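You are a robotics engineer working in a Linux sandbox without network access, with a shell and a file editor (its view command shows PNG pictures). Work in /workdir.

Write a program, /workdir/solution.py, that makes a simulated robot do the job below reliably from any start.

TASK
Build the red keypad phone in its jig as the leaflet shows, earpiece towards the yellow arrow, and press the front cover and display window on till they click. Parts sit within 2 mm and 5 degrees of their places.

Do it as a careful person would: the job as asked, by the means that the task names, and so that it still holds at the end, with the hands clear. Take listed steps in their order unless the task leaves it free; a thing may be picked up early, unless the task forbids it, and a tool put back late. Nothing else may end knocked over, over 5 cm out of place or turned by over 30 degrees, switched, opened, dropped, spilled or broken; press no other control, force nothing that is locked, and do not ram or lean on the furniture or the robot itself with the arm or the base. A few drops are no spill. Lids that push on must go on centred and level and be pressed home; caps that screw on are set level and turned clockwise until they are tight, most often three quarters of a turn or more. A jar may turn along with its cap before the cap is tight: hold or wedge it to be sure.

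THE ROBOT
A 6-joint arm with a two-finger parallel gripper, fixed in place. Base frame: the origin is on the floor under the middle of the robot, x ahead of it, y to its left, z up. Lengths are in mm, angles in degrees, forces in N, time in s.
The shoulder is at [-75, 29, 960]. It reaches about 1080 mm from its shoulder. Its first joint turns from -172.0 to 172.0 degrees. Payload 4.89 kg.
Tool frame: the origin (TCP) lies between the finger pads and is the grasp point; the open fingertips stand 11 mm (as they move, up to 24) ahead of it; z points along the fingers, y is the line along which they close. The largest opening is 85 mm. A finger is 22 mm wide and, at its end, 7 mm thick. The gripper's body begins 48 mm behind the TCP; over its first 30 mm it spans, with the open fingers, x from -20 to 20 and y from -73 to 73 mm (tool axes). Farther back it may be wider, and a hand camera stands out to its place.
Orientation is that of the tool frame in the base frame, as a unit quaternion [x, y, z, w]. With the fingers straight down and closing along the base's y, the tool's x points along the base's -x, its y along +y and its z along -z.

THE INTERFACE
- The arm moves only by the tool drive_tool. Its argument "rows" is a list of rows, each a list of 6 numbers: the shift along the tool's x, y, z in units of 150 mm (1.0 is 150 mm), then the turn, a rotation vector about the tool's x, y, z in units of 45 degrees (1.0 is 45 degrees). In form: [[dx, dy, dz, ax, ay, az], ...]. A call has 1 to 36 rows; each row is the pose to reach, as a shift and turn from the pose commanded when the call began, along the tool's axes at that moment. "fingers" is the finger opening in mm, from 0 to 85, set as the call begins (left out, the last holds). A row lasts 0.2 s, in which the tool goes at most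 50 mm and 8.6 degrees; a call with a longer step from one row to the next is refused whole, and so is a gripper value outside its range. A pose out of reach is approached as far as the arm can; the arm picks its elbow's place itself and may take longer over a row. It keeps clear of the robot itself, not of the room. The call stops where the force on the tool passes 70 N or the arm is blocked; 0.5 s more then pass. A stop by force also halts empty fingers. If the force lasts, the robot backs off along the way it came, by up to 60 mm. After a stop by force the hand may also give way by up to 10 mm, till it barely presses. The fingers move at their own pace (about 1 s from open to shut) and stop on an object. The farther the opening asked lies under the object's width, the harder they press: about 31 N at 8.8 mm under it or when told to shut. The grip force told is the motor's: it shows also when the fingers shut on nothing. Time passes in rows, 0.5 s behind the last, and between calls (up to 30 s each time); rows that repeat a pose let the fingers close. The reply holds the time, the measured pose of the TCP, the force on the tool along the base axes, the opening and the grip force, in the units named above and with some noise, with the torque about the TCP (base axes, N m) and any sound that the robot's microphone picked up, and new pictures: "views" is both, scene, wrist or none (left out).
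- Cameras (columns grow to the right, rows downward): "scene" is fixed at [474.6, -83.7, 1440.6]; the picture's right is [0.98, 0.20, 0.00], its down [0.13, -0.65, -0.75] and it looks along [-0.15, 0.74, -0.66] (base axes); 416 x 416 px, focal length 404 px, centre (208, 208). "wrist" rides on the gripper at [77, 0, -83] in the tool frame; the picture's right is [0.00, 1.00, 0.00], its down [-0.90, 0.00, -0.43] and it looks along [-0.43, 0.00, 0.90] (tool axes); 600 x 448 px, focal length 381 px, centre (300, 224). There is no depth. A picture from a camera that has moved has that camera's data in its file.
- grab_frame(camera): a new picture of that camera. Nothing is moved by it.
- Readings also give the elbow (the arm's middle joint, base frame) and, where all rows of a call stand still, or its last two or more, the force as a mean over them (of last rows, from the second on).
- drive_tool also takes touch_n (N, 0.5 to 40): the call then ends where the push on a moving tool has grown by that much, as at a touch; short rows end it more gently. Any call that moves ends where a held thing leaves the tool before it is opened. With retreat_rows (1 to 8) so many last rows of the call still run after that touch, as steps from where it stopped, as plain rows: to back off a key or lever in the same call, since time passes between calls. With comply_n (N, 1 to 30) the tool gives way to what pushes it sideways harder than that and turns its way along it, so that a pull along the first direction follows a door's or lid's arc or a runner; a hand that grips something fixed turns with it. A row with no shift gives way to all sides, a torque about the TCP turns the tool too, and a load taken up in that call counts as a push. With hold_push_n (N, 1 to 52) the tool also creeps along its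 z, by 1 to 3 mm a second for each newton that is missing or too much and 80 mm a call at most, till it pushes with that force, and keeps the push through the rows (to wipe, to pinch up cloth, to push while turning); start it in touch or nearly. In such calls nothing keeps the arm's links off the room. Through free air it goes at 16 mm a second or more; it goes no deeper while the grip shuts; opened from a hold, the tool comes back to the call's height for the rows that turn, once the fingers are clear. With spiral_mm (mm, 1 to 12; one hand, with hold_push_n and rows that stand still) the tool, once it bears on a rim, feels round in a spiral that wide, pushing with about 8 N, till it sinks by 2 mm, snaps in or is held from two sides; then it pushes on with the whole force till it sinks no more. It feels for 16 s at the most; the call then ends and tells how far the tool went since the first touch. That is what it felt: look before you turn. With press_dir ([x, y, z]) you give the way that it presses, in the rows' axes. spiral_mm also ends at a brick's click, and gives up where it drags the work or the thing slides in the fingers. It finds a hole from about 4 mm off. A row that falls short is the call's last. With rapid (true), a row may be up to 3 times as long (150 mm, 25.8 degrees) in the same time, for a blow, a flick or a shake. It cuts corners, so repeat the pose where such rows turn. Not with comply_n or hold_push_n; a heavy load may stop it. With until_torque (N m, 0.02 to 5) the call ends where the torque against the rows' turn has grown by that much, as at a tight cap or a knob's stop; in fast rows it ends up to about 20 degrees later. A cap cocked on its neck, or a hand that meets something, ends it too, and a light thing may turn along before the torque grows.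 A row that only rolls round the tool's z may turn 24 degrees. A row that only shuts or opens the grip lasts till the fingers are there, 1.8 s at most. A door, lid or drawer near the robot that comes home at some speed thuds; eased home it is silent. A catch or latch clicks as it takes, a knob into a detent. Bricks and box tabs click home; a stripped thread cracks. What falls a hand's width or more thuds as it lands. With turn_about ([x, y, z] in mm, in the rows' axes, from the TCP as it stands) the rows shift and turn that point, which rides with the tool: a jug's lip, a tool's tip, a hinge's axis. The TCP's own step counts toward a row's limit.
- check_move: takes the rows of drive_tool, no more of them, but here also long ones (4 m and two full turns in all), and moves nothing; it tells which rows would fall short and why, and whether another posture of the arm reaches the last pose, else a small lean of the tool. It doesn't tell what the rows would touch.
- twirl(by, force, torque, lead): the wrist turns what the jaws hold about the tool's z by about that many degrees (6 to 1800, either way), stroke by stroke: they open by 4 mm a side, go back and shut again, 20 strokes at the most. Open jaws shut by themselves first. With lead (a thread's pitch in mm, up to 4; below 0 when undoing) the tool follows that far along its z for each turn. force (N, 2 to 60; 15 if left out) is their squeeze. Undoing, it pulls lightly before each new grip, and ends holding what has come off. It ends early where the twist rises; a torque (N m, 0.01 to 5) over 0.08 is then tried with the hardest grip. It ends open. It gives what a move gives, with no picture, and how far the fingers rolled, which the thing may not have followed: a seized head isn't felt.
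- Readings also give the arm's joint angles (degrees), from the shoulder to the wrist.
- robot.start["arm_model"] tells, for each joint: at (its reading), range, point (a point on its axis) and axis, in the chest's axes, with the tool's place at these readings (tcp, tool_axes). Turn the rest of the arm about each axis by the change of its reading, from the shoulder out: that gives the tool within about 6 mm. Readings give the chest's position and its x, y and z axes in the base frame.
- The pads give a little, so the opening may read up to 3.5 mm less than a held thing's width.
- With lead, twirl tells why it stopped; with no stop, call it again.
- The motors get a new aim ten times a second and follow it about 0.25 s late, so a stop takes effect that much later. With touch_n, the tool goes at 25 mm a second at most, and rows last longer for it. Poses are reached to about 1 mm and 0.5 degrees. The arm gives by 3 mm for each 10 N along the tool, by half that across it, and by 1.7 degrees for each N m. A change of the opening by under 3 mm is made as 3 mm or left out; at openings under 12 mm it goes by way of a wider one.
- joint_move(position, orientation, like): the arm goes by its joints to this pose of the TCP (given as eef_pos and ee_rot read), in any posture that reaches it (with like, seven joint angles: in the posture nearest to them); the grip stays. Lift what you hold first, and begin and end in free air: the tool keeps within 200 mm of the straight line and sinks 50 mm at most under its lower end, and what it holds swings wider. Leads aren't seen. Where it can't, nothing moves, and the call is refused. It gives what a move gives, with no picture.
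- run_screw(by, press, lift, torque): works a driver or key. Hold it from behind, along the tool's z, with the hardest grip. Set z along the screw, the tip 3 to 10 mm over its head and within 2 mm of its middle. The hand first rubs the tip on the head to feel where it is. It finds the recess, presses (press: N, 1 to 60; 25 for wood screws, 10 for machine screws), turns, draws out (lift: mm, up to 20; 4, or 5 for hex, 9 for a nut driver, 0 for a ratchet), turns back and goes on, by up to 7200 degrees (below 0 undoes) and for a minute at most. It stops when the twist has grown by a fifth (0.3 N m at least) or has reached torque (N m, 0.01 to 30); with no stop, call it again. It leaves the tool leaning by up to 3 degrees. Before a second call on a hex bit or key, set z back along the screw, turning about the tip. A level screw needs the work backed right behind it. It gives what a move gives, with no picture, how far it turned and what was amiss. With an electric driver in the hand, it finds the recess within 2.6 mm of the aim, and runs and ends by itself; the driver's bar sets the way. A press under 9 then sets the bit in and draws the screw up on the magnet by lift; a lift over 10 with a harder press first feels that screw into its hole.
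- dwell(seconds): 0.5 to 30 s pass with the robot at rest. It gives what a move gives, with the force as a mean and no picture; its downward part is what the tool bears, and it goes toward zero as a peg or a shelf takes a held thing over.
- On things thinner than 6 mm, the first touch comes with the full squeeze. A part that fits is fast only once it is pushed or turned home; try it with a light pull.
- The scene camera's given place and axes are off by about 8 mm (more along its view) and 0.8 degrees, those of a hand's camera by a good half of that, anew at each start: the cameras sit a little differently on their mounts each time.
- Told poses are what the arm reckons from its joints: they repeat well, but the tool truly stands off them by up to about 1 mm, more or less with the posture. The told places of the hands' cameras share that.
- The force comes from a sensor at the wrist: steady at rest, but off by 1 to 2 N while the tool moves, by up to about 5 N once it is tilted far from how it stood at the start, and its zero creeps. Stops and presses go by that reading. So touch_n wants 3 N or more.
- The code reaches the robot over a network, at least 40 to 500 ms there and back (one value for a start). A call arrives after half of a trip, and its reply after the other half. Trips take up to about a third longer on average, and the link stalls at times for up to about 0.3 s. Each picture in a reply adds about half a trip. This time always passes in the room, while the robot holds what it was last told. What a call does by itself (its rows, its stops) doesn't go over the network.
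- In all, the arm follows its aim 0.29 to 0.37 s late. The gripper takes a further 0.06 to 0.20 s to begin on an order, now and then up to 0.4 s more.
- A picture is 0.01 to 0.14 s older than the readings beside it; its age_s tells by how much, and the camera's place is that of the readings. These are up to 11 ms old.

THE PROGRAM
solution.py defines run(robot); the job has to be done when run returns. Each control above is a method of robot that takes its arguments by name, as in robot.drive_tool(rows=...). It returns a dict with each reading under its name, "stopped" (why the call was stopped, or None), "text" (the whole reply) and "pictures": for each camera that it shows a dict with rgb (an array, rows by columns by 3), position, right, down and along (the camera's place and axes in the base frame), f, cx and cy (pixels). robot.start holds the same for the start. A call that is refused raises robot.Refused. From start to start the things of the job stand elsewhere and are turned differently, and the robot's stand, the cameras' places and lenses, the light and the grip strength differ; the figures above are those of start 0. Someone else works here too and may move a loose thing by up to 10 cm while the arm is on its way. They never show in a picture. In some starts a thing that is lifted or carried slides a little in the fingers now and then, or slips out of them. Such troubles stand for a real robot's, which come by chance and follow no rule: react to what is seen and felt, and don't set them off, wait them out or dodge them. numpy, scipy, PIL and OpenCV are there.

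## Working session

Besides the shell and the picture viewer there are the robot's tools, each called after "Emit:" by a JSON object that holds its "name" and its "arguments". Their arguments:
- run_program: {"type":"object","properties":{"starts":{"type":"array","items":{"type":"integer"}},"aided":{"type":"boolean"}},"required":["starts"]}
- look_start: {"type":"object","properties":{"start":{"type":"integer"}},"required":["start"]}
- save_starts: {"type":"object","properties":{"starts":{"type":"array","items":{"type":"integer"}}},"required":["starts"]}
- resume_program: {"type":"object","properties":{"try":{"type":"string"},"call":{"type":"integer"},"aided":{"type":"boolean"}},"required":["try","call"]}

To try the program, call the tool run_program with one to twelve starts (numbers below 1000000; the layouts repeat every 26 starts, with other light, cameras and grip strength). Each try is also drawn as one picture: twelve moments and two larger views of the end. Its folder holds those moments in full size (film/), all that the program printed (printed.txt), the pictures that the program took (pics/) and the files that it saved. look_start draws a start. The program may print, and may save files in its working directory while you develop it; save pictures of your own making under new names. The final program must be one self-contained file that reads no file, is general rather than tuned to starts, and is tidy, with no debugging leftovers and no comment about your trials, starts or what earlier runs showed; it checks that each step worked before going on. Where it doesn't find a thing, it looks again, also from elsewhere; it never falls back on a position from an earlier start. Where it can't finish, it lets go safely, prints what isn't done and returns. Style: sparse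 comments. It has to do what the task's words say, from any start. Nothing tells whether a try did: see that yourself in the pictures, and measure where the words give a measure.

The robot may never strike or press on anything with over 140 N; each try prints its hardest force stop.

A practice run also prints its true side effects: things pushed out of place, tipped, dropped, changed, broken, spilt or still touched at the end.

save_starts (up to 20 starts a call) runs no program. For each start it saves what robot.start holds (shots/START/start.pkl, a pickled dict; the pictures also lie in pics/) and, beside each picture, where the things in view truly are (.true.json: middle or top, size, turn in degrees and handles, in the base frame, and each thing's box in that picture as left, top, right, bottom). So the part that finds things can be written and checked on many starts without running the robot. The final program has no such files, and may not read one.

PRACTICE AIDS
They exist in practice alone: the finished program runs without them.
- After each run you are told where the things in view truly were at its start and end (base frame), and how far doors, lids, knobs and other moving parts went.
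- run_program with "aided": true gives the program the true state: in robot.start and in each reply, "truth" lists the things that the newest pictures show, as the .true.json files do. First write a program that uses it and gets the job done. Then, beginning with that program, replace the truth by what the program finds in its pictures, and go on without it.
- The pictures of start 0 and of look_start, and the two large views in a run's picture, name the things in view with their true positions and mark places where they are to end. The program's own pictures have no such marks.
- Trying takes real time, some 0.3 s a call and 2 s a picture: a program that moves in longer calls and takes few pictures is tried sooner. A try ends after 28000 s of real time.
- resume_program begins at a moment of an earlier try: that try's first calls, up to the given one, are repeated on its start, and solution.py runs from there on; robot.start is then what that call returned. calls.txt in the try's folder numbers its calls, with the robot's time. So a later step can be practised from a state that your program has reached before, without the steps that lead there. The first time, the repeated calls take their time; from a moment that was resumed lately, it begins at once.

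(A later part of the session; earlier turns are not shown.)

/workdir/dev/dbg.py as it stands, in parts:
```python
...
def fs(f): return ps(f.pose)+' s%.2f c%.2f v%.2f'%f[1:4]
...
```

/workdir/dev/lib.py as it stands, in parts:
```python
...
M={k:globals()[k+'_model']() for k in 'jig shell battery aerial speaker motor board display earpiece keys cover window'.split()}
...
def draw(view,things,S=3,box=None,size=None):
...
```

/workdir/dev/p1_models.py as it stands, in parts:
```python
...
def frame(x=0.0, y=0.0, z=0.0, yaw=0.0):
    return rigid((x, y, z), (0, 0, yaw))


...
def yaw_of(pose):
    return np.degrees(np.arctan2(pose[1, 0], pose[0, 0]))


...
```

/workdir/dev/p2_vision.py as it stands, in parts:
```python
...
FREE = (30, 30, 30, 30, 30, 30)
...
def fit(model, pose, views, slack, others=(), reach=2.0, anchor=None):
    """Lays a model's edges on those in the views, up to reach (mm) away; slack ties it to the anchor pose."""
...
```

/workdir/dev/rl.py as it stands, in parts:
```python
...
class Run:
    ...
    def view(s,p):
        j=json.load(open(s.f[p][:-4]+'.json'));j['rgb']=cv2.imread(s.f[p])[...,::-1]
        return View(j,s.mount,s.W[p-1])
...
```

```bash
cd /workdir && cat dev/p4_job.py
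```

```text
# --------------------------------------------------------------------- job

JIG, SHELL, BOARD, COVER, WINDOW = jig_model(), shell_model(), board_model(), cover_model(), window_model()
TABLE, TRAY, STAND = -12.0, -7.0, 0.0

# onto, seat: the thing that takes the part, and where on it.  turn, aside, tip: the tool's yaw on the
# part, its offset, and the fingertips' height over the part's bottom.  span: the width gripped.
# hover, release: the part's height over its seat when it is lined up, and the lowest that it is taken to.
# touch: the opening and the height at which the fingertips may bear on it.
Step = namedtuple('Step', 'model onto seat turn aside tip span hover release touch')
STEPS = [
    Step(SHELL, JIG, (0, 0, 0), -90, (0, 0), 2.8, 54, 7, -1.5, (0, 2)),
    Step(battery_model(), SHELL, (0, -14, 2), 0, (0, 0), 2.1, 52, 5, -1.5, (0, 5.4)),
    Step(aerial_model(), SHELL, (5, -51, 2), 0, (0, 0), 2.4, 11, 6, 0, (0, 5.4)),
    Step(speaker_model(), SHELL, (-9, 29, 2), 180, (1, 0), 2.4, 20, 5.5, 3.3, (0, 5.4)),
    Step(motor_model(), SHELL, (14, 29, 2), 180, (-2.5, 0), 2.3, 16, 6, -1.5, (0, 5.4)),
    Step(BOARD, SHELL, (0, 0, 8), -90, (0, 0), -1.5, 48, 7, -1.5, (0, 4.2)),
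    Step(display_model(), BOARD, (0, 23.5, 1.5), -90, (0, 0), 0.7, 38, 5, -1.5, (0, 4.4)),
    Step(earpiece_model(), BOARD, (2.1, 52.4, 1.5), -90, (0, 3.8), 0.9, 16, 5.5, -1.5, (0, 4.1)),
    Step(keys_model(), BOARD, (0, -23.5, 1.5), -90, (0, 0), 3.2, 38.8, 5, -1.5, None),
    Step(COVER, SHELL, (0, 0, 8), -90, (0, 0), 3.5, 54, 8, -1.5, (42, 8.7)),
    Step(WINDOW, COVER, (0, 23.5, 7), -90, (0, 0), 0.1, 40, 4.5, -1.5, (26, 3)),
]
Grasp = namedtuple('Grasp', 'tool span final')


def middle(model, pose):
    return place(pose, (0, 0, model.size[2] / 2))


def level(pose, z=None):
    return frame(*pose[:2, 3], pose[2, 3] if z is None else z, yaw_of(pose))


def nearest_alike(model, pose, yaw):
    """Of the poses in which a symmetric part looks the same, the one nearest to a yaw."""
    turn = wrap(yaw - yaw_of(pose))
    return pose @ frame(yaw=round(turn / model.period) * model.period if model.period else turn)


def tool_on_part(turn, aside, tip, span, lean=0.0):
    """The tool's pose on a part; a leaning finger grips with its lowest corner."""
    corner = np.sign(lean) * 11
    pad = np.sign(lean) * np.clip(abs(lean) - 4, 0, 8)
    tool = tool_pose((*aside, 0), turn, lean) @ rigid((-pad, 0, -finger_reach(span)))
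    low = min(place(tool, (x, 0, finger_reach(span)))[2] for x in (corner, -corner))
    return shifted(tool, (0, 0, tip - low))


def quality(seen):
    return seen.support * min(seen.colour, 0.75) * min(1.0, seen.seen / 0.5)


class Job:
    def __init__(self, robot):
        self.robot = robot
        self.hand = Hand(robot)
        self.jig = None
        self.built = {}
        self.survey, self.cleared = [], []
        self.held, self.clearness = np.eye(4), 0.0
        self.last = None

    # ---- looking

    def aim_at(self, point, yaw, distance, lean=0.0, roll=0.0, aside=0.0):
        tool = tool_pose((0, 0, 0), yaw, lean, roll)
        tool = shifted(tool, point - place(tool @ CAMERA_ON_TOOL, (aside, 0, distance)))
        return self.hand.within_reach(tool, point)

    def go(self, goal, **options):
        """Travels to a pose, over everything that lies on the table."""
        start = self.hand.aim
        goals = [goal]
        if self.jig is not None and norm(goal[:2, 3] - start[:2, 3]) > 25:
            top = self.jig[2, 3] + 58
            goals = [self.hand.within_reach(shifted(p, (0, 0, top - p[2, 3])))
                     for p in (start, goal) if p[2, 3] < top - 1] + goals
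        self.hand.travel(*goals, **options)

    def look_at(self, *where, **how):
        self.go(self.aim_at(*where, **how), fingers=85)
        return self.hand.look()

    def facing(self, point):
        """The tool's yaw that puts the camera on the robot's side of a point."""
        x, y = (self.hand.base - point)[:2]
        return np.degrees(np.arctan2(y, x))

    def look_down(self, point, distance=300, turn=0):
        return self.look_at(point, self.facing(point) + turn, distance)

    def jig_guesses(self):
        picture = self.robot.start['pictures']['scene']
        for _ in range(2):
            found = [(score, pose) for z in (700, 760, 820) for score, pose in search(JIG, View(picture), z, 2)
                     if norm(pose[:2, 3] - self.hand.base[:2]) < 1100]
            log('scene', [round(s, 2) for s, _ in found])  #D
            yield from distinct(found, 120)[:3]
            picture = self.robot.grab_frame(camera='scene')['pictures']['scene']

    def find_jig(self):
        for guess in self.jig_guesses():
            view = self.look_down(guess[:3, 3], 330)
            _, pose = seek(JIG, view, guess[2, 3] + np.arange(-96, 97, 12), around=guess[:3, 3], radius=150)
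            seen = fit(JIG, guess if pose is None else pose, [view], FREE, reach=5)
            ways = [seen.pose, seen.pose @ frame(yaw=180)]
            yellow = [likeness(view.sample(view.project(place(p, (0, 76, 1.5)))[None, None]), 'yellow').item()
                      for p in ways]
            log('jig', fs(seen), 'arrow', yellow)  #D
            if seen.support > 0.45 and seen.colour > 0.45 and max(yellow) > 2 * min(yellow):
                self.jig = level(ways[int(np.argmax(yellow))])
                return self.measure_jig(view)
        raise Trouble('the jig was not found')

    def measure_jig(self, far):
        """Feels the jig's height and looks at it from all sides, which also tells how the camera sits."""
        hand, centre = self.hand, self.jig[:3, 3]
        yaw = self.facing(centre)
        views = [far, self.look_at(centre, yaw, 170)]
        self.jig = level(fit(JIG, self.jig, views[1:], FREE, reach=9).pose)
        centre = self.jig[:3, 3]
        self.go(tool_pose(centre + (0, 0, finger_reach(20) + 14), yaw_of(self.jig) - 90), fingers=20, rest=3)
        if not hand.lower(28):
            raise Trouble('the jig is not where it was seen')
        height = hand.pose[2, 3] - finger_reach(hand.opening)
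        hand.rise(30)
        for turn, lean, roll in ((-80, 0, 0), (-80, 22, 0), (0, 10, -20), (0, -18, 0), (0, 10, 20),
                                 (80, 22, 0), (80, 0, 0)):
            views.append(self.look_at(centre, yaw + turn, 185, lean, roll))
        sightings = [(view, fit(JIG, self.jig, [view], FREE, reach=9)) for view in views]
        log('   ', [round(f.support, 2) for _, f in sightings])  #D
        sightings = [s for s in sightings if s[1].support > 0.45]
        if len(sightings) < 4:
            raise Trouble('the jig could not be measured')
        hand.mount, self.jig, error = calibrate(sightings, height)
        log('mount', twist(hand.mount), ps(self.jig), error, 'touch', height)  #D

    def things(self, but=None):
        return [(JIG, self.jig)] + [(m, p) for m, p in self.built.items() if m is not but]

    def on_jig(self, pose, margin=0):
        return (np.abs(place(inverse(self.jig), pose[:3, 3])[:2]) < JIG.size[:2] / 2 + margin).all()

    def registered(self, view, others):
        """The view, moved so that the jig shows just where it is known to be."""
        seen = fit(JIG, self.jig, [view], (1.5, 1.5, 0.3, 0.05, 0.05, 0.2), self.things()[1:] + others, 1.5)
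        if seen.support < 0.55: log('    reg', twist(inverse(self.jig) @ seen.pose), '%.2f' % seen.support)  #D
        if seen.support > 0.35:
            view.camera, view.tool = (self.jig @ inverse(seen.pose) @ p for p in (view.camera, view.tool))
        return view

    def follow(self, base, views, others):
        """Keeps up with a part that has shifted within its play."""
        if base in self.built:
            seen = fit(base, self.built[base], views, (0.5, 0.5, 0.05, 0.02, 0.02, 0.4), self.things(base) + others, 1)
            log('    base', twist(inverse(self.built[base]) @ seen.pose), 's%.2f c%.2f v%.2f' % seen[1:4])  #D
            if seen.support > 0.45 and seen.seen > 0.15:
                self.built[base] = seen.pose

    # ---- finding a part

    def look_round(self, places, turn=0):
        return [self.look_down(place(self.jig, (x, y, TRAY)), turn=turn) for x, y in places]

    def hits(self, model, views, heights, **where):
        found = [hit for view in views for z in heights for hit in search(model, view, self.jig[2, 3] + z, 3, **where)]
        found = [(score, pose) for score, pose in found if score > 0.2 and place(inverse(self.jig), pose[:3, 3])[1] < 115
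                 and (self.last is not None or not self.on_jig(pose))]
        found.sort(key=lambda hit: -hit[0])  #D
        log('  hits', [(round(s, 2), place(inverse(self.jig), p[:3, 3]).round().tolist()) for s, p in found[:5]])  #D
        return distinct(found, 20)

    def guesses(self, model):
        """Places to look for a part: where it was, then near there, then all over the table."""
        usual = ((-240, -60), (0, -150), (230, -60))
        self.survey = self.survey or self.look_round(usual)
        known = [self.last]
        if self.last is None:
            known = self.hits(model, self.survey, (TABLE, TRAY) if model in (SHELL, COVER) else (STAND,))
            known = [pose for pose in known if all(norm(pose[:2, 3] - p[:2, 3]) > 15 for p in self.cleared)][:1]
        for pose in known:
            yield pose
            near = dict(around=pose[:3, 3], radius=140)
            yield from self.hits(model, [self.look_down(pose[:3, 3], 280)], (TABLE, STAND), **near)[:3]
        self.survey, self.cleared = self.look_round(usual), []
        yield from self.hits(model, self.survey, (TABLE, STAND))[:4]
        wider = ((330, -20), (250, -190), (80, -250), (0, 0), (-130, -250), (-320, -190), (-330, -20))
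        yield from self.hits(model, self.look_round(wider, 25), (TABLE, STAND))[:5]

    def best_fit(self, model, guess, views, others):
        def laid(pose):
            return fit(model, pose, views, (30, 30, 4, 6, 6, 30), others, 3 + model.size.max() / 30)
        heights = self.jig[2, 3] + np.array((TABLE, TRAY, STAND) + ((5, 10, 16) if others else ()))
        fits = [laid(guess)]
        for z in sorted(heights, key=lambda z: abs(z - guess[2, 3])):
            fits += [laid(pose) for _, pose in search(model, views[0], z, 1, guess[:3, 3], 30)]
            if max(map(quality, fits)) > 0.36:
                break
        best = max(fits, key=quality)
        fits = [laid(best.pose), laid(best.pose @ frame(yaw=model.period / 2))]
        log('    twin', '%.2f %.2f %.2f' % tuple(map(quality, [best] + fits)))  #D
        return max(fits + [best], key=quality)

    def inspect(self, step, guess):
        """The part's pose from two close views of a place, or None if it is not there."""
        model, others = step.model, []
        guess = nearest_alike(model, guess, yaw_of(self.jig))
        near = self.on_jig(guess, 15)
        yaw = yaw_of(self.jig) - 90 if near else yaw_of(guess) + step.turn
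        if abs(wrap(yaw - self.facing(guess[:3, 3]))) > 100:
            yaw += 180
        views = [self.look_at(middle(model, guess), yaw, 160 + 0.3 * model.size.max(), aside=a) for a in (-42, 42)]
        if near:
            views = [self.registered(view, [(model, guess)]) for view in views]
            self.follow(step.onto, views, [(model, guess)])
            others = self.things()
        best = self.best_fit(model, guess, views, others)
        log('  inspect', fs(best), 'q%.2f' % quality(best), place(inverse(self.jig), best.pose[:3, 3]))  #D
        if best.support < 0.4 or best.colour < 0.4 or quality(best) < 0.25:
            return None
        pose = best.pose
        z = min(self.jig[2, 3] + np.array([TABLE, TRAY, STAND]), key=lambda z: abs(z - pose[2, 3]))
        if not near and abs(z - pose[2, 3]) < 1.2 and np.radians(tilt_of(pose)) * model.size[:2].min() < 1.2:
            pose = fit(model, level(pose, 0.6 * z + 0.4 * pose[2, 3]), views, (3, 3, 0.02, 0.05, 0.05, 3), reach=1).pose
        return nearest_alike(model, pose, yaw_of(self.jig))

    def locate(self, step):
        for guess in self.guesses(step.model):
            pose = self.inspect(step, guess)
            if pose is not None:
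                self.last = pose
                self.cleared.append(pose)
                return pose
        return None

    # ---- taking

    def can_take(self, pose, grasp):
        return all(self.hand.reaches(shifted(pose @ grasp.tool, (0, 0, z))) for z in (0, 25))

    def obstruction(self, pose, grasp):
        """How far the jig and what is built stand up into the fingers' way."""
        tips = [(x, s * (grasp.span / 2 + y), finger_reach(grasp.span))
                for x in np.linspace(-11, 11, 12) for s in (-1, 1) for y in (0.5, 2, 3.5, 5, 6.5, 8, 9.5)]
        depth = 0.0
        for model, where in self.things():
            points = place(inverse(where) @ pose @ grasp.tool, tips)
            for normals, limits, _ in model.blocks:
                under = (points @ normals[:-2].T < limits[:-2]).all(1)
                depth = max(depth, (limits[-2] - points[under, 2]).max(initial=0))
        return depth

    def final_grasps(self, step):
        backs = (0, 12, 24) if step.model.size[1] > 100 else (0,)
        return [Grasp(tool_on_part(step.turn, np.add(step.aside, (0, -back)), step.tip - 0.1 * abs(lean), step.span, lean),
                      step.span, True) for lean in (0, -2, 2, -4, 4) for back in backs]

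    def grasps(self, step, pose):
        """One grasp within reach for each way of taking a part, the best first."""
        size, ways = step.model.size, [self.final_grasps(step)]
        for across, along in ((step.turn, 0), (step.turn + 90, 0), (step.turn, -0.3), (step.turn, 0.3)):
            span = step.span if across == step.turn else size[int(across % 180 == 0)]
            aside = along * size[:2] * np.abs(frame(yaw=across)[:2, 0])
            if span < 60:
                ways.append([Grasp(tool_on_part(turn, aside, min(step.tip, 1.0), span, lean), span, False)
                             for lean in sorted(range(-36, 37, 2), key=abs) for turn in (across, across + 180)])
        found = [next((grasp for grasp in way if self.can_take(pose, grasp)), None) for way in ways]
        return sorted(filter(None, found), key=lambda grasp: self.obstruction(pose, grasp) // 1.5)

    def fit_held(self, model, view, others, shift, turn, reach):
        """Fits the held part, with its slack given along and about the tool's axes."""
        axes = np.abs(self.held[:3, :3].T)
        return fit(model, view.tool @ self.held, [view], np.r_[axes @ shift, axes @ turn], others, reach)

    def take(self, model, pose, grasp, play):
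        """Grips and lifts a part, with so much play between the open fingers and it."""
        hand, others = self.hand, self.things() if self.on_jig(pose, 15) else []
        self.go(shifted(pose @ grasp.tool, (0, 0, 14)), fingers=grasp.span + play, rest=2)
        seen = fit(model, pose, [hand.look()], (3, 3, 0.05, 0.2, 0.2, 2), others, 2.5)
        log('  before', twist(inverse(pose) @ seen.pose), 's%.2f c%.2f v%.2f' % seen[1:4])  #D
        if seen.support < 0.35 or seen.colour < 0.2:
            raise Trouble('it is no longer where it was seen')
        pose = seen.pose
        goal = pose @ grasp.tool
        hand.travel(shifted(goal, (0, 0, 8)), rest=0)
        touched = hand.lower(hand.pose[2, 3] - goal[2, 3], pace=2.5)
        for _ in range(0 if touched else 4):
            high = hand.pose[2, 3] - goal[2, 3]
            if -0.85 < high < 0.3:
                break
            hand.move(shifted(hand.aim, (0, 0, -0.6 * np.sign(high))), rest=1)
        log('  at', touched, 'high', hand.pose[2, 3] - goal[2, 3])  #D
        if hand.pose[2, 3] - goal[2, 3] > 2:
            raise Trouble('something is in the way of the fingers')
        x, _, z, _, pitch, _ = twist(inverse(hand.pose) @ pose @ grasp.tool)
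        self.held = rigid((x, 0, z), (0, pitch, 0)) @ inverse(grasp.tool)
        if not hand.grip(grasp.span):
            log('  missed', hand.opening, hand.reading['grip_force'])  #D
            raise Trouble('the fingers missed it')
        view = hand.look()
        self.held = shifted(self.held, (0, 0, (inverse(view.tool) @ pose)[2, 3] - self.held[2, 3]))
        seen = self.fit_held(model, view, others, (2, 0.12, 0.05), (0.2, 0.4, 0.3), 2.5)
        log('  gripped', hand.opening, hand.reading['grip_force'], twist(inverse(view.tool) @ seen.pose @ grasp.tool), 's%.2f c%.2f v%.2f' % seen[1:4])  #D
        self.held, self.clearness = inverse(view.tool) @ seen.pose, seen.support
        hand.rise(8, pace=4, rest=0)

    def carry(self, goal):
        """Brings the held part to a pose, over everything that lies on the table."""
        hand = self.hand
        top = max(self.jig[2, 3] + 20, goal[2, 3])
        way = [hand.within_reach(shifted(p, (0, 0, max(0, top - p[2, 3]))) @ inverse(self.held), p[:3, 3])
               for p in (hand.aim @ self.held, goal)]
        hand.travel(*way, goal @ inverse(self.held), pace=30)

    def free_spot(self, step, grasp):
        """A bare place on the table before the jig, from which the part can be taken as it has to be held."""
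        view = self.look_down(place(self.jig, (0, -180, TABLE)))
        smooth = cv2.GaussianBlur(view.rgb, (0, 0), 1.5)
        grid = np.dstack(np.meshgrid(np.linspace(-1, 1, 25), np.linspace(-1, 1, 25), [0])).reshape(-1, 3)
        table = np.median(view.sample(view.project(place(self.jig, grid * 60 + (0, -190, TABLE)))[None], smooth)[0], 0)

        def clutter(spot):
            points = place(spot, grid * (step.model.size / 2 + 22))
            colours = view.sample(view.project(points)[None], smooth)[0]
            off = np.log((colours.clip(0) + 10) / (table + 10))
            odd = (np.ptp(off, axis=1) > 0.2) | (np.abs(off.mean(1)) > 0.45) | ~view.visible(points, [])
            return odd.mean() + norm(spot[:3, 3] - self.jig[:3, 3]) / 1e4

        final = self.final_grasps(step)[0]
        spots = [self.jig @ frame(x, y, TABLE, yaw) for yaw in (0, 45, -45, 90, -90)
                 for y in (-140, -165, -190, -215, -240) for x in (0, -25, 25, -50, 50)]
        spots = [spot for spot in spots if self.can_take(spot, grasp) and self.can_take(spot, final)]
        if not spots:
            raise Trouble('there is no place to set it down')
        spot = min(spots, key=clutter)
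        log('  spot', twist(inverse(self.jig) @ spot), clutter(spot))  #D
        return spot

    def set_down(self, spot):
        self.carry(shifted(spot, (0, 0, 12)))
        self.hand.lower(16)
        self.last = level(self.hand.pose @ self.held)
        self.hand.let_go()

    # ---- putting in

    def seat_of(self, step):
        base = self.jig if step.onto is JIG else self.built[step.onto]
        return base @ frame(*step.seat)

    def in_hand(self, step):
        """Where the held part is, as seen beside the jig, in the axes of its seat."""
        model, view = step.model, self.hand.look()
        view = self.registered(view, [(model, view.tool @ self.held)])
        seen = self.fit_held(model, view, self.things(), (1.5, 0.1, 0.05), (0.2, 0.4, 0.3), 2.5)
        moved = twist(inverse(view.tool @ self.held) @ seen.pose)  #D
        if norm((seen.pose - view.tool @ self.held)[:3, 3]) > 0.5 or seen.support < self.clearness - 0.1:
            slid = self.fit_held(model, view, self.things(), (0.6, 0.15, 4), (0.3, 4, 0.5), 8)
            log('  slid?', moved, twist(inverse(view.tool @ self.held) @ slid.pose), 's%.2f vs %.2f' % (slid.support, seen.support))  #D
            seen = slid if slid.support > seen.support - 0.03 else seen
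            self.held, self.clearness = inverse(view.tool) @ seen.pose, seen.support
        self.follow(step.onto, [view], [(model, seen.pose)])
        log('  held', moved, 's%.2f c%.2f v%.2f' % seen[1:4], 'off', twist(inverse(self.seat_of(step)) @ seen.pose))  #D
        return inverse(self.seat_of(step)) @ seen.pose

    def line_up(self, step):
        """Steers the held part over its seat; the arm itself moves in steps of about a millimetre."""
        hand = self.hand
        for attempt in range(6):
            pose = self.in_hand(step)
            error = twist(inverse(pose) @ frame(z=step.hover))
            miss = np.hypot(norm(error[:2]), np.radians(error[5]) * step.model.size.max() / 4)
            if miss < 0.4 + 0.08 * attempt and abs(error[2]) < 1.5:
                return
            error *= 1.0 if norm(error[:3]) > 1.5 else 0.6
            hand.move(hand.aim @ self.held @ rigid(error[:3], error[3:]) @ inverse(self.held), pace=5, rest=1)

    def put_in(self, step):
        hand = self.hand
        self.carry(shifted(self.seat_of(step), (0, 0, step.hover + 7)))
        for again in (True, True, False):
            self.line_up(step)
            height = (hand.pose @ self.held)[2, 3] - self.seat_of(step)[2, 3]
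            hand.lower(height - step.release, 7 if step.span > 53 else 3.5, 1)
            log('  down', hand.reading['ft_force'])  #D
            pose = self.in_hand(step)
            if not again or pose[2, 3] < 1.25 or np.abs(pose[:2, 3]).max() < (0.8 if step.touch else 0.2):
                break
            hand.rise(max(step.hover - pose[2, 3], 2), pace=3)
        self.last = self.seat_of(step) @ level(pose, 0)
        hand.let_go()

    def feel(self, step, pose):
        """Sets the fingertips on a part; tells how far above its seated height it is."""
        opening, height = step.touch
        top = level(pose, self.seat_of(step)[2, 3]) @ tool_on_part(step.turn, step.aside, height, opening)
        self.go(shifted(top, (0, 0, 10)), fingers=opening, rest=3)
        self.hand.lower(13, pace=1)
        log('  FEEL', self.hand.pose[2, 3] - top[2, 3])  #D
        return self.hand.pose[2, 3] - top[2, 3]

    def nudge(self, step, pose, rise):
        """Slides a part that rides on the rim of its pocket over it, under a light push."""
        hand = self.hand
        start = shifted(hand.aim, (0, 0, -np.clip(rise, 0, 1.6)))
        goal = level(self.seat_of(step), 0) @ inverse(level(pose, 0)) @ start
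        ring = [shifted(goal, (x, y, 0)) for x, y in disc(1.5, sides=8)]
        hand.move(start, goal, *ring, ring[0], goal, pace=1, rest=1)
        log('  nudged', hand.pose[2, 3] - start[2, 3], hand.reading['ft_force'])  #D

    def press(self, step, rise):
        """Pushes on till the catch is heard; tells whether the part went home."""
        hand, start = self.hand, self.hand.pose
        heard = False
        for _ in range(18):
            stopped = hand.move(shifted(hand.aim, (0, 0, -2)), pace=1, rest=2)
            log('  press', rise + hand.pose[2, 3] - start[2, 3], hand.reading['ft_force'], sounds(hand))  #D
            if heard or stopped or hand.reading['ft_force'][2] > 42:
                break
            heard = any(sound in hand.reading['text'] for sound in ('snap', 'click'))
        hand.move(start, pace=5)
        return heard

    def settled(self, step, pose):
        """For a part at its seat: checks that it is home, and helps it if it is not."""
        model, hand = step.model, self.hand
        off = twist(inverse(self.seat_of(step)) @ pose)
        log('  CHECK', off)  #D
        centred = np.abs(off[:2]).max() < 1.3 and abs(off[5]) < min(4, 200 / model.size.max())
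        if step.touch is None:
            return centred and off[2] < 1.1 and tilt_of(pose) < 2.4
        rise = self.feel(step, pose)
        if model in (COVER, WINDOW):
            home = centred and -1.2 < rise < 2.4 and self.press(step, rise)
        else:
            home = centred and -1.5 < rise < 0.8
        if not home:
            self.nudge(step, pose, rise)
        hand.rise(14, pace=7)
        return home

    def fit_part(self, step):
        """Brings one part home, from wherever it lies or comes to lie."""
        log('==', step.model.name); dump(self, step)  #D
        self.last, failures, nudges = None, 0, 0
        for _ in range(14):
            try:
                pose = self.locate(step)
                if pose is None:
                    break
                off = twist(inverse(self.seat_of(step)) @ pose)
                if norm(off[:2]) < 4.5 and abs(off[5]) < 15 and nudges < 3:
                    if self.settled(step, pose):
                        self.built[step.model] = level(pose, self.seat_of(step)[2, 3])
                        return
                    nudges += 1
                    if step.touch:
                        continue
                grasps = self.grasps(step, pose)
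                if not grasps:
                    raise Trouble('it is out of reach')
                grasp = grasps[failures // 2 % len(grasps)]
                spot = None if grasp.final else self.free_spot(step, grasp)
                nudges, failures = 0, failures + 1
                self.take(step.model, pose, grasp, 6 if self.on_jig(pose, 15) or failures % 2 == 0 else 11)
                failures = 0
                self.put_in(step) if grasp.final else self.set_down(spot)
            except Trouble as trouble:
                print('%s: %s' % (step.model.name, trouble))
                log('  TROUBLE', ps(self.hand.pose))  #D
                self.back_off(isinstance(trouble, Slip))
        raise Trouble('the %s could not be fitted' % step.model.name)

    def back_off(self, slipped=False):
        """Sets down whatever is held, and takes the hand up."""
        hand = self.hand
        if hand.holding or slipped:
            self.last = level(hand.pose @ self.held, self.jig[2, 3])
        if hand.holding:
            hand.holding = False
            hand.lower(80, pace=3)
        hand.let_go()


def run(robot):
    job = Job(robot)
    try:
        job.find_jig()
        for step in STEPS:
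            job.fit_part(step)
        print('The phone is built.')
    except (Trouble, robot.Refused) as trouble:
        print('Stopped: %s. Not fitted: %s.' % (trouble, ', '.join(s.model.name for s in STEPS if s.model not in job.built)))
    try:
        if job.hand.holding:
            job.back_off()
        job.hand.rise(110)
    except (Trouble, robot.Refused) as trouble:
        print('The hand could not be taken clear: %s.' % trouble)
```

```bash
cd /workdir && cat dev/dbg.py dev/ev.sh dev/rl.py dev/lib.py dev/resume.sh; ls runs | tail -20; head -120 runs/016_start4/printed.txt | cut -c1-190
```

```text
import pickle as _pk, time as _time
np.set_printoptions(precision=2, suppress=True, linewidth=220)
def ps(p): return '[%7.2f %7.2f %7.2f | %5.2f %5.2f %7.2f]'%(*p[:3,3],np.degrees(np.arcsin(p[2,1])),-np.degrees(np.arcsin(p[2,0])),yaw_of(p))
def fs(f): return ps(f.pose)+' s%.2f c%.2f v%.2f'%f[1:4]
_N=[0,0]
def log(*a): print('c%d p%d'%tuple(_N),*[('%.2f'%x if isinstance(x,float) else x) for x in a])
def sounds(h): return [l for l in h.reading['text'].split('\n') if not l.startswith(('time_s','eef_pos','ee_rot','ft_force','torque','width','grip_force','joint','elbow','chest','mean force'))]
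class _Count:
    def __init__(s,r): s._r=r; s.start=r.start; s.Refused=r.Refused; s.w=85
    def __getattr__(s,k):
        f=getattr(s._r,k)
        def g(**a):
            out=f(**a);_N[0]+=1
            s.w=out.get('width',s.w)
            if out.get('pictures'): _N[1]+=1; _W.append(s.w)
            t=[l for l in out['text'].split('\n') if 'sound' in l.lower() or 'heard' in l.lower()]
            if t: log('   SOUND',t)
            return out
        return g
_W=[]
_run=run
def run(robot):
    t=_time.process_time()
    try: _run(_Count(robot))
    finally:
        log('cpu',_time.process_time()-t); _pk.dump(_W,open('widths.pkl','wb'))

def dump(job,step):
    if job.robot.start['time_s']>0: return
    _pk.dump(dict(call=_N[0],mount=job.hand.mount,jig=job.jig,built={m.name:p for m,p in job.built.items()},aim=job.hand.aim,
        survey=[{k:(v.astype(np.uint8) if k=='rgb' else v) for k,v in x.__dict__.items() if k!='fingers'} for x in job.survey],
        arm=job.robot.start['arm_model'],chest=job.robot.start['chest position'],reading={k:v for k,v in job.hand.reading.items() if k!='pictures'}),
        open('state%d.pkl'%[s.model.name for s in STEPS].index(step.model.name),'wb'))
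def restore(robot,path):
    st=_pk.load(open(path,'rb'));robot=_Count(robot)
    robot.start={**st['reading'],**robot.start,'arm_model':st['arm'],'chest position':st['chest']}
    job=Job(robot);job.hand.mount=st['mount'];job.jig=st['jig'];job.hand.aim=st['aim'];job.hand.resync(1.5,.6)
    names={s.model.name:s.model for s in STEPS};job.built={names[k]:p for k,p in st['built'].items()}
    for d in st['survey']:
        v=View.__new__(View);v.__dict__.update(d);v.rgb=v.rgb.astype(np.float32);v.fingers=[finger_model(85)];job.survey.append(v)
    return job
#!/bin/bash
# events of runs
for r in "$@"; do echo "#### $r"; grep -E "==|stop:|SLID|slid|TROUBLE|spot|nudged|missed|^[a-zA-Z ]+:|Stopped|built|reg |Traceback|Error|inspect.*q0\.[012]|  at True" $r/printed.txt | cut -c1-190 | awk '/==/{h=$0;next} {if(h!="")print h; h=""; print}'; done
exec(open('/workdir/dev/lib.py').read())
import re
class Run:
    def __init__(s,name):
        s.d='/workdir/runs/'+name
        s.f=sorted(glob.glob(s.d+'/pics/*_wrist.png'))
        s.W=pickle.load(open(s.d+'/widths.pkl','rb'))
        s.st={int(re.findall(r'state(\d+)',f)[0]):pickle.load(open(f,'rb')) for f in glob.glob(s.d+'/state*.pkl')}
        s.mount=s.st[0]['mount'];s.jig=s.st[0]['jig']
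    def view(s,p):
        j=json.load(open(s.f[p][:-4]+'.json'));j['rgb']=cv2.imread(s.f[p])[...,::-1]
        return View(j,s.mount,s.W[p-1])
    def built(s,k):
        nm={m.name:m for m in M.values()}
        return [(M['jig'],s.jig)]+[(nm[n],p) for n,p in s.st[k]['built'].items()]
import sys,pickle,time,glob,json,os
exec(''.join(open(f).read() for f in sorted(glob.glob('/workdir/dev/p[12]_*.py'))))
np.set_printoptions(precision=2,suppress=True,linewidth=200)
sys.path.insert(0,'/workdir/dev')
from mont import mont
M={k:globals()[k+'_model']() for k in 'jig shell battery aerial speaker motor board display earpiece keys cover window'.split()}
TN=dict(shell='red back shell',battery='small white battery',speaker='round loudspeaker',aerial='orange aerial block',motor='blue shaker motor',board='long green circuit board',display='small display',earpiece='silver earpiece',keys='rubber key mat',cover='red front cover',window='display window')
def draw(view,things,S=3,box=None,size=None):
    im=cv2.resize(view.rgb.clip(0,255).astype(np.uint8),None,fx=S,fy=S,interpolation=cv2.INTER_CUBIC);allp=[]
    for k,(m,p) in enumerate(things):
        sh,w=clear_edges(m,p,view,[t for j,t in enumerate(things) if j!=k])
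        px=(view.project(place(p,m.ends))+.5)*S-.5
        if k==0: allp=px.reshape(-1,2)
        for a,b in px[sh]: cv2.line(im,tuple(((a*.75+b*.25)*16).astype(int)),tuple(((a*.25+b*.75)*16).astype(int)),(0,255,255) if k==0 else (255,255,0),1,cv2.LINE_AA,4)
    if box:
        c=(allp.min(0)+allp.max(0))/2;h=int((allp.max(0)-allp.min(0)).max()/2+box*S)
        im=cv2.getRectSubPix(im,(2*h,2*h),(float(round(c[0])),float(round(c[1]))))
        if size: im=cv2.resize(im,(size,size),interpolation=cv2.INTER_AREA if 2*h>size else cv2.INTER_CUBIC)
    return im
def ps(p): return '[%7.2f %7.2f %7.2f | %5.2f %5.2f %7.2f]'%(*p[:3,3],np.degrees(np.arcsin(p[2,1])),-np.degrees(np.arcsin(p[2,0])),yaw_of(p))
def fs(f): return ps(f.pose)+' s%.2f c%.2f v%.2f'%f[1:4]
#!/bin/bash
# dev/resume.sh runs/NNN_startS STEP [exp.py defining go(job,k)]
cd /workdir
cat dev/p[1-9]_*.py dev/dbg.py > solution.py
if [ -n "$3" ]; then cat $3 >> solution.py; else printf 'def go(job,k):\n    for step in STEPS[k:]: job.fit_part(step)\n' >> solution.py; fi
printf "def run(robot):\n    go(restore(robot,'/workdir/$1/state$2.pkl'),$2)\n" >> solution.py
python -c "import pickle;print('call',pickle.load(open('$1/state$2.pkl','rb'))['call'])"
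006_start3
007_start0
008_start0
009_start0
010_start0
011_start0
012_start0
012_start1
013_start0
014_start0
015_start1
015_start10
015_start2
015_start3
016_start11
016_start3
016_start4
016_start6
016_start8
016_start9
c0 p0 scene [0.55, 0.22, 0.71, 0.21, 0.43, 0.2]
c2 p1 jig [ 514.19  630.50  754.09 |  0.56 -0.55  -45.03] s0.83 c0.90 v0.72 arrow [0.9998109936714172, 0.007913068868219852]
c21 p9     [np.float64(0.83), np.float64(0.75), np.float64(0.49), np.float64(0.48), np.float64(0.79), np.float64(0.76), np.float64(0.79), np.float64(0.29), np.float64(0.51)]
c21 p9 mount [ 0.3  -4.29  0.44  0.34  0.6   0.32] [ 507.76  628.26  751.37 | -0.07  0.06  -45.06] 7.02 touch 751.32
c21 p9 == back shell
c27 p12   hits [(0.78, [-310.0, -196.0, -13.0]), (0.76, [-307.0, -195.0, -8.0]), (0.44, [-315.0, -222.0, -8.0]), (0.42, [-320.0, -222.0, -13.0]), (0.37, [-296.0, -173.0, -13.0])]
c31 p14     twin 0.52 0.52 0.40
c31 p14   inspect [ 146.74  702.96  739.66 | -0.25 -0.08  -70.49] s0.69 c0.77 v0.99 q0.52 [-307.87 -202.78  -12.26]
c33 p15   before [-0.37  0.24 -0.02 -0.07 -0.11 -0.04] s0.67 c0.63 v0.99
c36 p15   at False high -0.47
c38 p16   gripped 54.00 17.10 [ 0.13  0.03 -0.29  0.    0.19  0.  ] s0.28 c0.58 v0.85
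c41 p17   held [-0.06 -0.06  0.01 -0.09  0.1   0.34] s0.30 c0.57 v0.85 off [-0.59  0.38 13.52 -0.15  0.12  0.16]
c43 p18   held [ 0.02 -0.01  0.01  0.01 -0.02  0.12] s0.31 c0.58 v0.85 off [-0.53  0.37  6.82 -0.04 -0.   -0.06]
c45 p19     reg [ 1.22 -0.72 -0.24  0.    0.   -0.43] 0.54
c45 p19   held [-0.02  0.01  0.01  0.1   0.03  0.19] s0.31 c0.57 v0.85 off [-0.29 -0.68  6.81  0.08  0.06  0.25]
c47 p20     reg [ 1.22 -0.7  -0.24  0.    0.   -0.44] 0.54
c47 p20   held [-0.01 -0.05  0.02 -0.05 -0.01  0.29] s0.32 c0.56 v0.85 off [-0.28 -0.76  6.82 -0.07  0.02  0.35]
c49 p21   held [-0.07 -0.    0.01  0.06  0.01  0.16] s0.31 c0.58 v0.85 off [ 0.69  0.68  7.63  0.03  0.05 -0.39]
c51 p22   held [-0.06 -0.02  0.03 -0.02  0.01  0.18] s0.30 c0.58 v0.85 off [ 0.62  0.66  6.57 -0.04  0.05 -0.28]
c53 p22   down [0.8, 0.4, 0.5]
c54 p23   held [-0.1   0.05 -0.02  0.15  0.04  0.17] s0.31 c0.59 v0.85 off [-0.37  0.23  4.91  0.06 -0.23 -0.13]
c60 p25     twin 0.48 0.48 0.37
c60 p25   inspect [ 512.05  624.21  754.02 | -0.22 -5.89  -45.23] s0.72 c0.67 v0.99 q0.48 [5.9  0.17 2.65]
c62 p26   before [ 0.96 -0.81  0.14  0.25  0.12  0.02] s0.66 c0.62 v0.99
c64 p26   at True high 4.16
back shell: something is in the way of the fingers
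c64 p26   TROUBLE [ 510.60  624.70  781.10 | -5.62 -0.19 -135.51]
c70 p28     twin 0.47 0.47 0.38
c70 p28   inspect [ 512.09  624.35  753.98 | -0.19 -5.79  -45.18] s0.72 c0.65 v0.99 q0.47 [5.83 0.3  2.62]
c72 p29   before [ 1.11 -0.83  0.15  0.2   0.01  0.02] s0.66 c0.59 v0.99
c74 p29   at True high 4.37
back shell: something is in the way of the fingers
c74 p29   TROUBLE [ 510.60  624.90  781.30 | -5.77 -0.15 -135.15]
c80 p31     twin 0.46 0.46 0.39
c80 p31   inspect [ 512.12  624.31  754.07 | -0.18 -5.80  -45.20] s0.72 c0.65 v0.99 q0.46 [5.88 0.29 2.7 ]
c82 p32   spot [  -0. -140.  -12.   -0.    0.   90.] 0.01
c84 p33   before [ 0.79 -0.97  0.15  0.18  0.05  0.02] s0.66 c0.58 v0.99
c86 p33   at True high 5.61
back shell: something is in the way of the fingers
c86 p33   TROUBLE [ 510.50  625.10  780.80 | -5.62 -0.19 -135.51]
c92 p35     twin 0.46 0.46 0.39
c92 p35   inspect [ 512.14  624.33  754.02 | -0.18 -5.77  -45.22] s0.72 c0.64 v0.99 q0.46 [5.88 0.31 2.66]
c94 p36   spot [  -0. -140.  -12.   -0.    0.   90.] 0.01
c96 p37   before [ 1.12 -0.98  0.11  0.14  0.01  0.03] s0.68 c0.59 v0.99
c98 p37   at True high 5.96
back shell: something is in the way of the fingers
c98 p37   TROUBLE [ 511.20  624.70  781.10 | -5.51 -0.17 -135.15]
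c104 p39     twin 0.46 0.46 0.37
c104 p39   inspect [ 512.17  624.32  753.99 | -0.17 -5.80  -45.20] s0.71 c0.64 v0.99 q0.46 [5.9  0.33 2.63]
c106 p40   spot [  -0. -140.  -12.   -0.    0.   90.] 0.01
c108 p41   before [ 1.24 -1.12  0.1  -0.23 -0.14  0.02] s0.64 c0.60 v0.76
c110 p41   at True high 5.73
back shell: something is in the way of the fingers
c110 p41   TROUBLE [ 483.30  597.90  781.10 | -5.77 -0.15 -135.15]
c116 p43     twin 0.47 0.47 0.38
c116 p43   inspect [ 512.19  624.40  754.01 | -0.18 -5.78  -45.18] s0.72 c0.65 v0.99 q0.47 [5.86 0.41 2.64]
c118 p44   spot [  -0. -140.  -12.   -0.    0.   90.] 0.01
c120 p45   before [ 0.95 -1.13  0.09 -0.21 -0.13  0.04] s0.66 c0.62 v0.76
c122 p45   at True high 5.26
back shell: something is in the way of the fingers
c122 p45   TROUBLE [ 483.50  598.70  780.60 | -5.58 -0.32 -135.16]
c128 p47     twin 0.45 0.45 0.37
c128 p47   inspect [ 513.41  623.61  754.07 | -0.28 -5.81  -44.10] s0.71 c0.63 v0.99 q0.45 [7.28 0.71 2.7 ]
c130 p48   spot [  -0. -140.  -12.   -0.    0.   90.] 0.01
c132 p49   before [ 0.94 -0.84  0.18  0.27  0.   -0.02] s0.63 c0.65 v0.80
c134 p49   at True high 5.57
back shell: something is in the way of the fingers
c134 p49   TROUBLE [ 537.90  651.10  780.80 | -5.49  0.04 -134.05]
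c140 p51     twin 0.48 0.48 0.39
c140 p51   inspect [ 513.58  623.62  754.10 | -0.30 -5.85  -44.03] s0.72 c0.66 v0.99 q0.48 [7.39 0.84 2.74]
c142 p52   spot [  -0. -140.  -12.   -0.    0.   90.] 0.01
c144 p53   before [ 0.86 -0.87  0.14  0.27  0.02  0.  ] s0.64 c0.66 v0.80
c146 p53   at True high 5.90
back shell: something is in the way of the fingers
c146 p53   TROUBLE [ 538.30  651.00  781.10 | -5.72 -0.31 -134.07]
c152 p55     twin 0.47 0.47 0.38
c152 p55   inspect [ 513.58  623.83  754.20 | -0.25 -6.11  -43.99] s0.72 c0.65 v0.99 q0.47 [7.25 0.98 2.83]
c154 p56   before [ 1.24 -0.94  0.19  0.29  0.08  0.  ] s0.65 c0.61 v0.99
c156 p56   at True high 4.21
back shell: something is in the way of the fingers
c156 p56   TROUBLE [ 512.00  624.20  781.40 | -6.02 -0.19 -134.06]
c162 p58     twin 0.46 0.46 0.37
c162 p58   inspect [ 513.56  623.81  754.15 | -0.22 -5.98  -44.02] s0.72 c0.63 v0.99 q0.46 [7.25 0.96 2.79]
c164 p59   before [ 0.95 -0.83  0.19  0.24 -0.05  0.  ] s0.66 c0.57 v0.99
c166 p59   at True high 3.88
back shell: something is in the way of the fingers
c166 p59   TROUBLE [ 511.90  624.50  781.00 | -5.77 -0.20 -134.17]
c172 p61     twin 0.48 0.48 0.38
c172 p61   inspect [ 513.56  623.82  754.09 | -0.22 -5.96  -44.03] s0.72 c0.67 v0.99 q0.48 [7.24 0.96 2.73]
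c174 p62   spot [  -0. -140.  -12.   -0.    0.   90.] 0.01
c176 p63   before [ 1.04 -0.98  0.21  0.23  0.08 -0.02] s0.64 c0.59 v0.99
c178 p63   at True high 5.90
back shell: something is in the way of the fingers
c178 p63   TROUBLE [ 512.70  624.00  781.20 | -5.56 -0.12 -133.91]
c184 p65     twin 0.46 0.46 0.38
c184 p65   inspect [ 513.57  623.83  754.17 | -0.24 -6.08  -44.05] s0.72 c0.64 v0.99 q0.46 [7.24 0.98 2.8 ]
c186 p66   spot [  -0. -140.  -12.   -0.    0.   90.] 0.01
c188 p67   before [ 0.85 -0.7   0.15  0.23  0.12  0.  ] s0.67 c0.60 v0.99
c190 p67   at True high 6.11
back shell: something is in the way of the fingers
c190 p67   TROUBLE [ 511.80  624.80  781.40 | -5.96 -0.03 -134.16]
c196 p69     twin 0.47 0.47 0.39
c196 p69   inspect [ 513.57  623.84  754.15 | -0.19 -6.04  -44.13] s0.72 c0.65 v0.99 q0.47 [7.23 0.98 2.79]
c198 p70   spot [  -0. -140.  -12.   -0.    0.   90.] 0.01
c200 p71   before [ 1.   -1.05  0.07 -0.16 -0.04  0.03] s0.67 c0.61 v0.76
c202 p71   at True high 5.76
back shell: something is in the way of the fingers
c202 p71   TROUBLE [ 485.40  597.40  781.20 | -6.02 -0.18 -134.28]
Stopped: the back shell could not be fitted. Not fitted: back shell, battery, aerial block, loudspeaker, shaker motor, circuit board, display, earpiece, key mat, front cover, display window.
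c205 p71 cpu 68.56
```

```bash
cd /workdir && grep -H "mount\|np.float64" runs/01[56]*/printed.txt | sed 's/np.float64//g' | cut -c1-200; cat > dev/t7.py <<'E'
exec(open('/workdir/dev/rl.py').read())
r=Run(sys.argv[1]); 
ims=[]
r.mount=np.eye(4)
views=[r.view(p) for p in range(1,10)]
jig=fit(M['jig'],r.jig,views[1:2],FREE,reach=9).pose
jig=frame(*jig[:3,3],yaw_of(jig))
for v in views:
    f=fit(M['jig'],jig,[v],FREE,reach=9)
    print(fs(f))
    ims.append(draw(v,[(M['jig'],f.pose)],S=1))
cv2.imwrite('/tmp/a.png',np.vstack([np.hstack(ims[i:i+3]) for i in (0,3,6)])[...,::-1])
E
python dev/t7.py 016_start4
```

```text
runs/015_start1/printed.txt:c21 p9     [(0.76), (0.75), (0.73), (0.77), (0.72), (0.71), (0.77), (0.78), (0.72)]
runs/015_start1/printed.txt:c21 p9 mount [-1.54  2.69 -3.66  0.21  0.2   0.03] [ 537.88  735.64  753.07 |  0.19  0.02  -45.04] 0.91 touch 753.11
runs/015_start10/printed.txt:c21 p9     [(0.76), (0.7), (0.72), (0.76), (0.71), (0.7), (0.76), (0.77), (0.7)]
runs/015_start10/printed.txt:c21 p9 mount [-2.98  0.46 -0.65 -0.2   0.12 -0.36] [ 430.80  628.88  751.69 | -0.07 -0.01  -45.07] 0.94 touch 751.72
runs/015_start2/printed.txt:c21 p9     [(0.76), (0.73), (0.75), (0.77), (0.72), (0.71), (0.76), (0.78), (0.73)]
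runs/015_start2/printed.txt:c21 p9 mount [-1.53 -3.05 10.49 -0.18 -0.11 -0.02] [ 395.80  805.99  751.70 |  0.04  0.05  -45.01] 0.95 touch 751.72
runs/016_start11/printed.txt:c21 p9     [(0.77), (0.74), (0.77), (0.75), (0.77), (0.76), (0.77), (0.76), (0.76)]
runs/016_start11/printed.txt:c21 p9 mount [ 5.83 -0.62  5.93  0.1  -0.04  0.1 ] [ 466.71  665.04  751.54 |  0.10  0.01  -44.93] 1.00 touch 751.52
runs/016_start3/printed.txt:c21 p9     [(0.73), (0.7), (0.75), (0.72), (0.73), (0.73), (0.73), (0.74), (0.74)]
runs/016_start3/printed.txt:c21 p9 mount [-1.55 -0.64 -2.24 -0.09  0.22  0.26] [ 431.94  700.44  753.03 |  0.17 -0.01  -45.11] 0.96 touch 753.04
runs/016_start4/printed.txt:c21 p9     [(0.83), (0.75), (0.49), (0.48), (0.79), (0.76), (0.79), (0.29), (0.51)]
runs/016_start4/printed.txt:c21 p9 mount [ 0.3  -4.29  0.44  0.34  0.6   0.32] [ 507.76  628.26  751.37 | -0.07  0.06  -45.06] 7.02 touch 751.32
runs/016_start6/printed.txt:c21 p9     [(0.79), (0.76), (0.78), (0.78), (0.79), (0.77), (0.79), (0.79), (0.78)]
runs/016_start6/printed.txt:c21 p9 mount [ 1.25 -2.19 -0.28  0.14  0.42 -0.02] [ 430.91  629.82  752.96 |  0.07  0.12  -45.14] 0.89 touch 753.01
runs/016_start8/printed.txt:c21 p9     [(0.79), (0.75), (0.78), (0.78), (0.78), (0.77), (0.79), (0.78), (0.78)]
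runs/016_start8/printed.txt:c21 p9 mount [-2.94  2.31 -5.91  0.02  0.19 -0.5 ] [ 538.53  734.70  751.16 |  0.04 -0.06  -45.04] 0.80 touch 751.20
runs/016_start9/printed.txt:c21 p9     [(0.82), (0.76), (0.79), (0.79), (0.78), (0.76), (0.8), (0.79), (0.79)]
runs/016_start9/printed.txt:c21 p9 mount [-2.26 -0.86 -0.56 -0.14 -0.21  0.39] [ 502.11  700.27  752.31 |  0.13  0.00  -45.18] 0.97 touch 752.24
[ 514.19  630.50  754.09 |  0.56 -0.55  -45.03] s0.83 c0.90 v0.72
[ 512.31  630.42  754.08 |  0.29 -0.54  -44.99] s0.75 c0.94 v0.73
[ 513.26  626.45  753.87 | -0.83 -0.51  -45.12] s0.49 c0.61 v0.75
[ 511.81  624.33  751.25 | -0.62 -0.11  -44.80] s0.48 c0.69 v0.79
[ 512.84  630.83  750.14 |  0.29 -0.69  -45.01] s0.79 c0.94 v0.75
[ 511.77  629.81  755.92 |  0.60 -0.54  -45.28] s0.76 c0.92 v0.71
[ 511.89  631.26  755.44 |  0.13 -0.46  -44.86] s0.79 c0.94 v0.74
[ 510.69  631.29  751.15 |  0.10  0.53  -44.67] s0.29 c0.38 v0.69
[ 503.06  635.96  758.81 |  0.18  0.58  -44.83] s0.51 c0.71 v0.64
```

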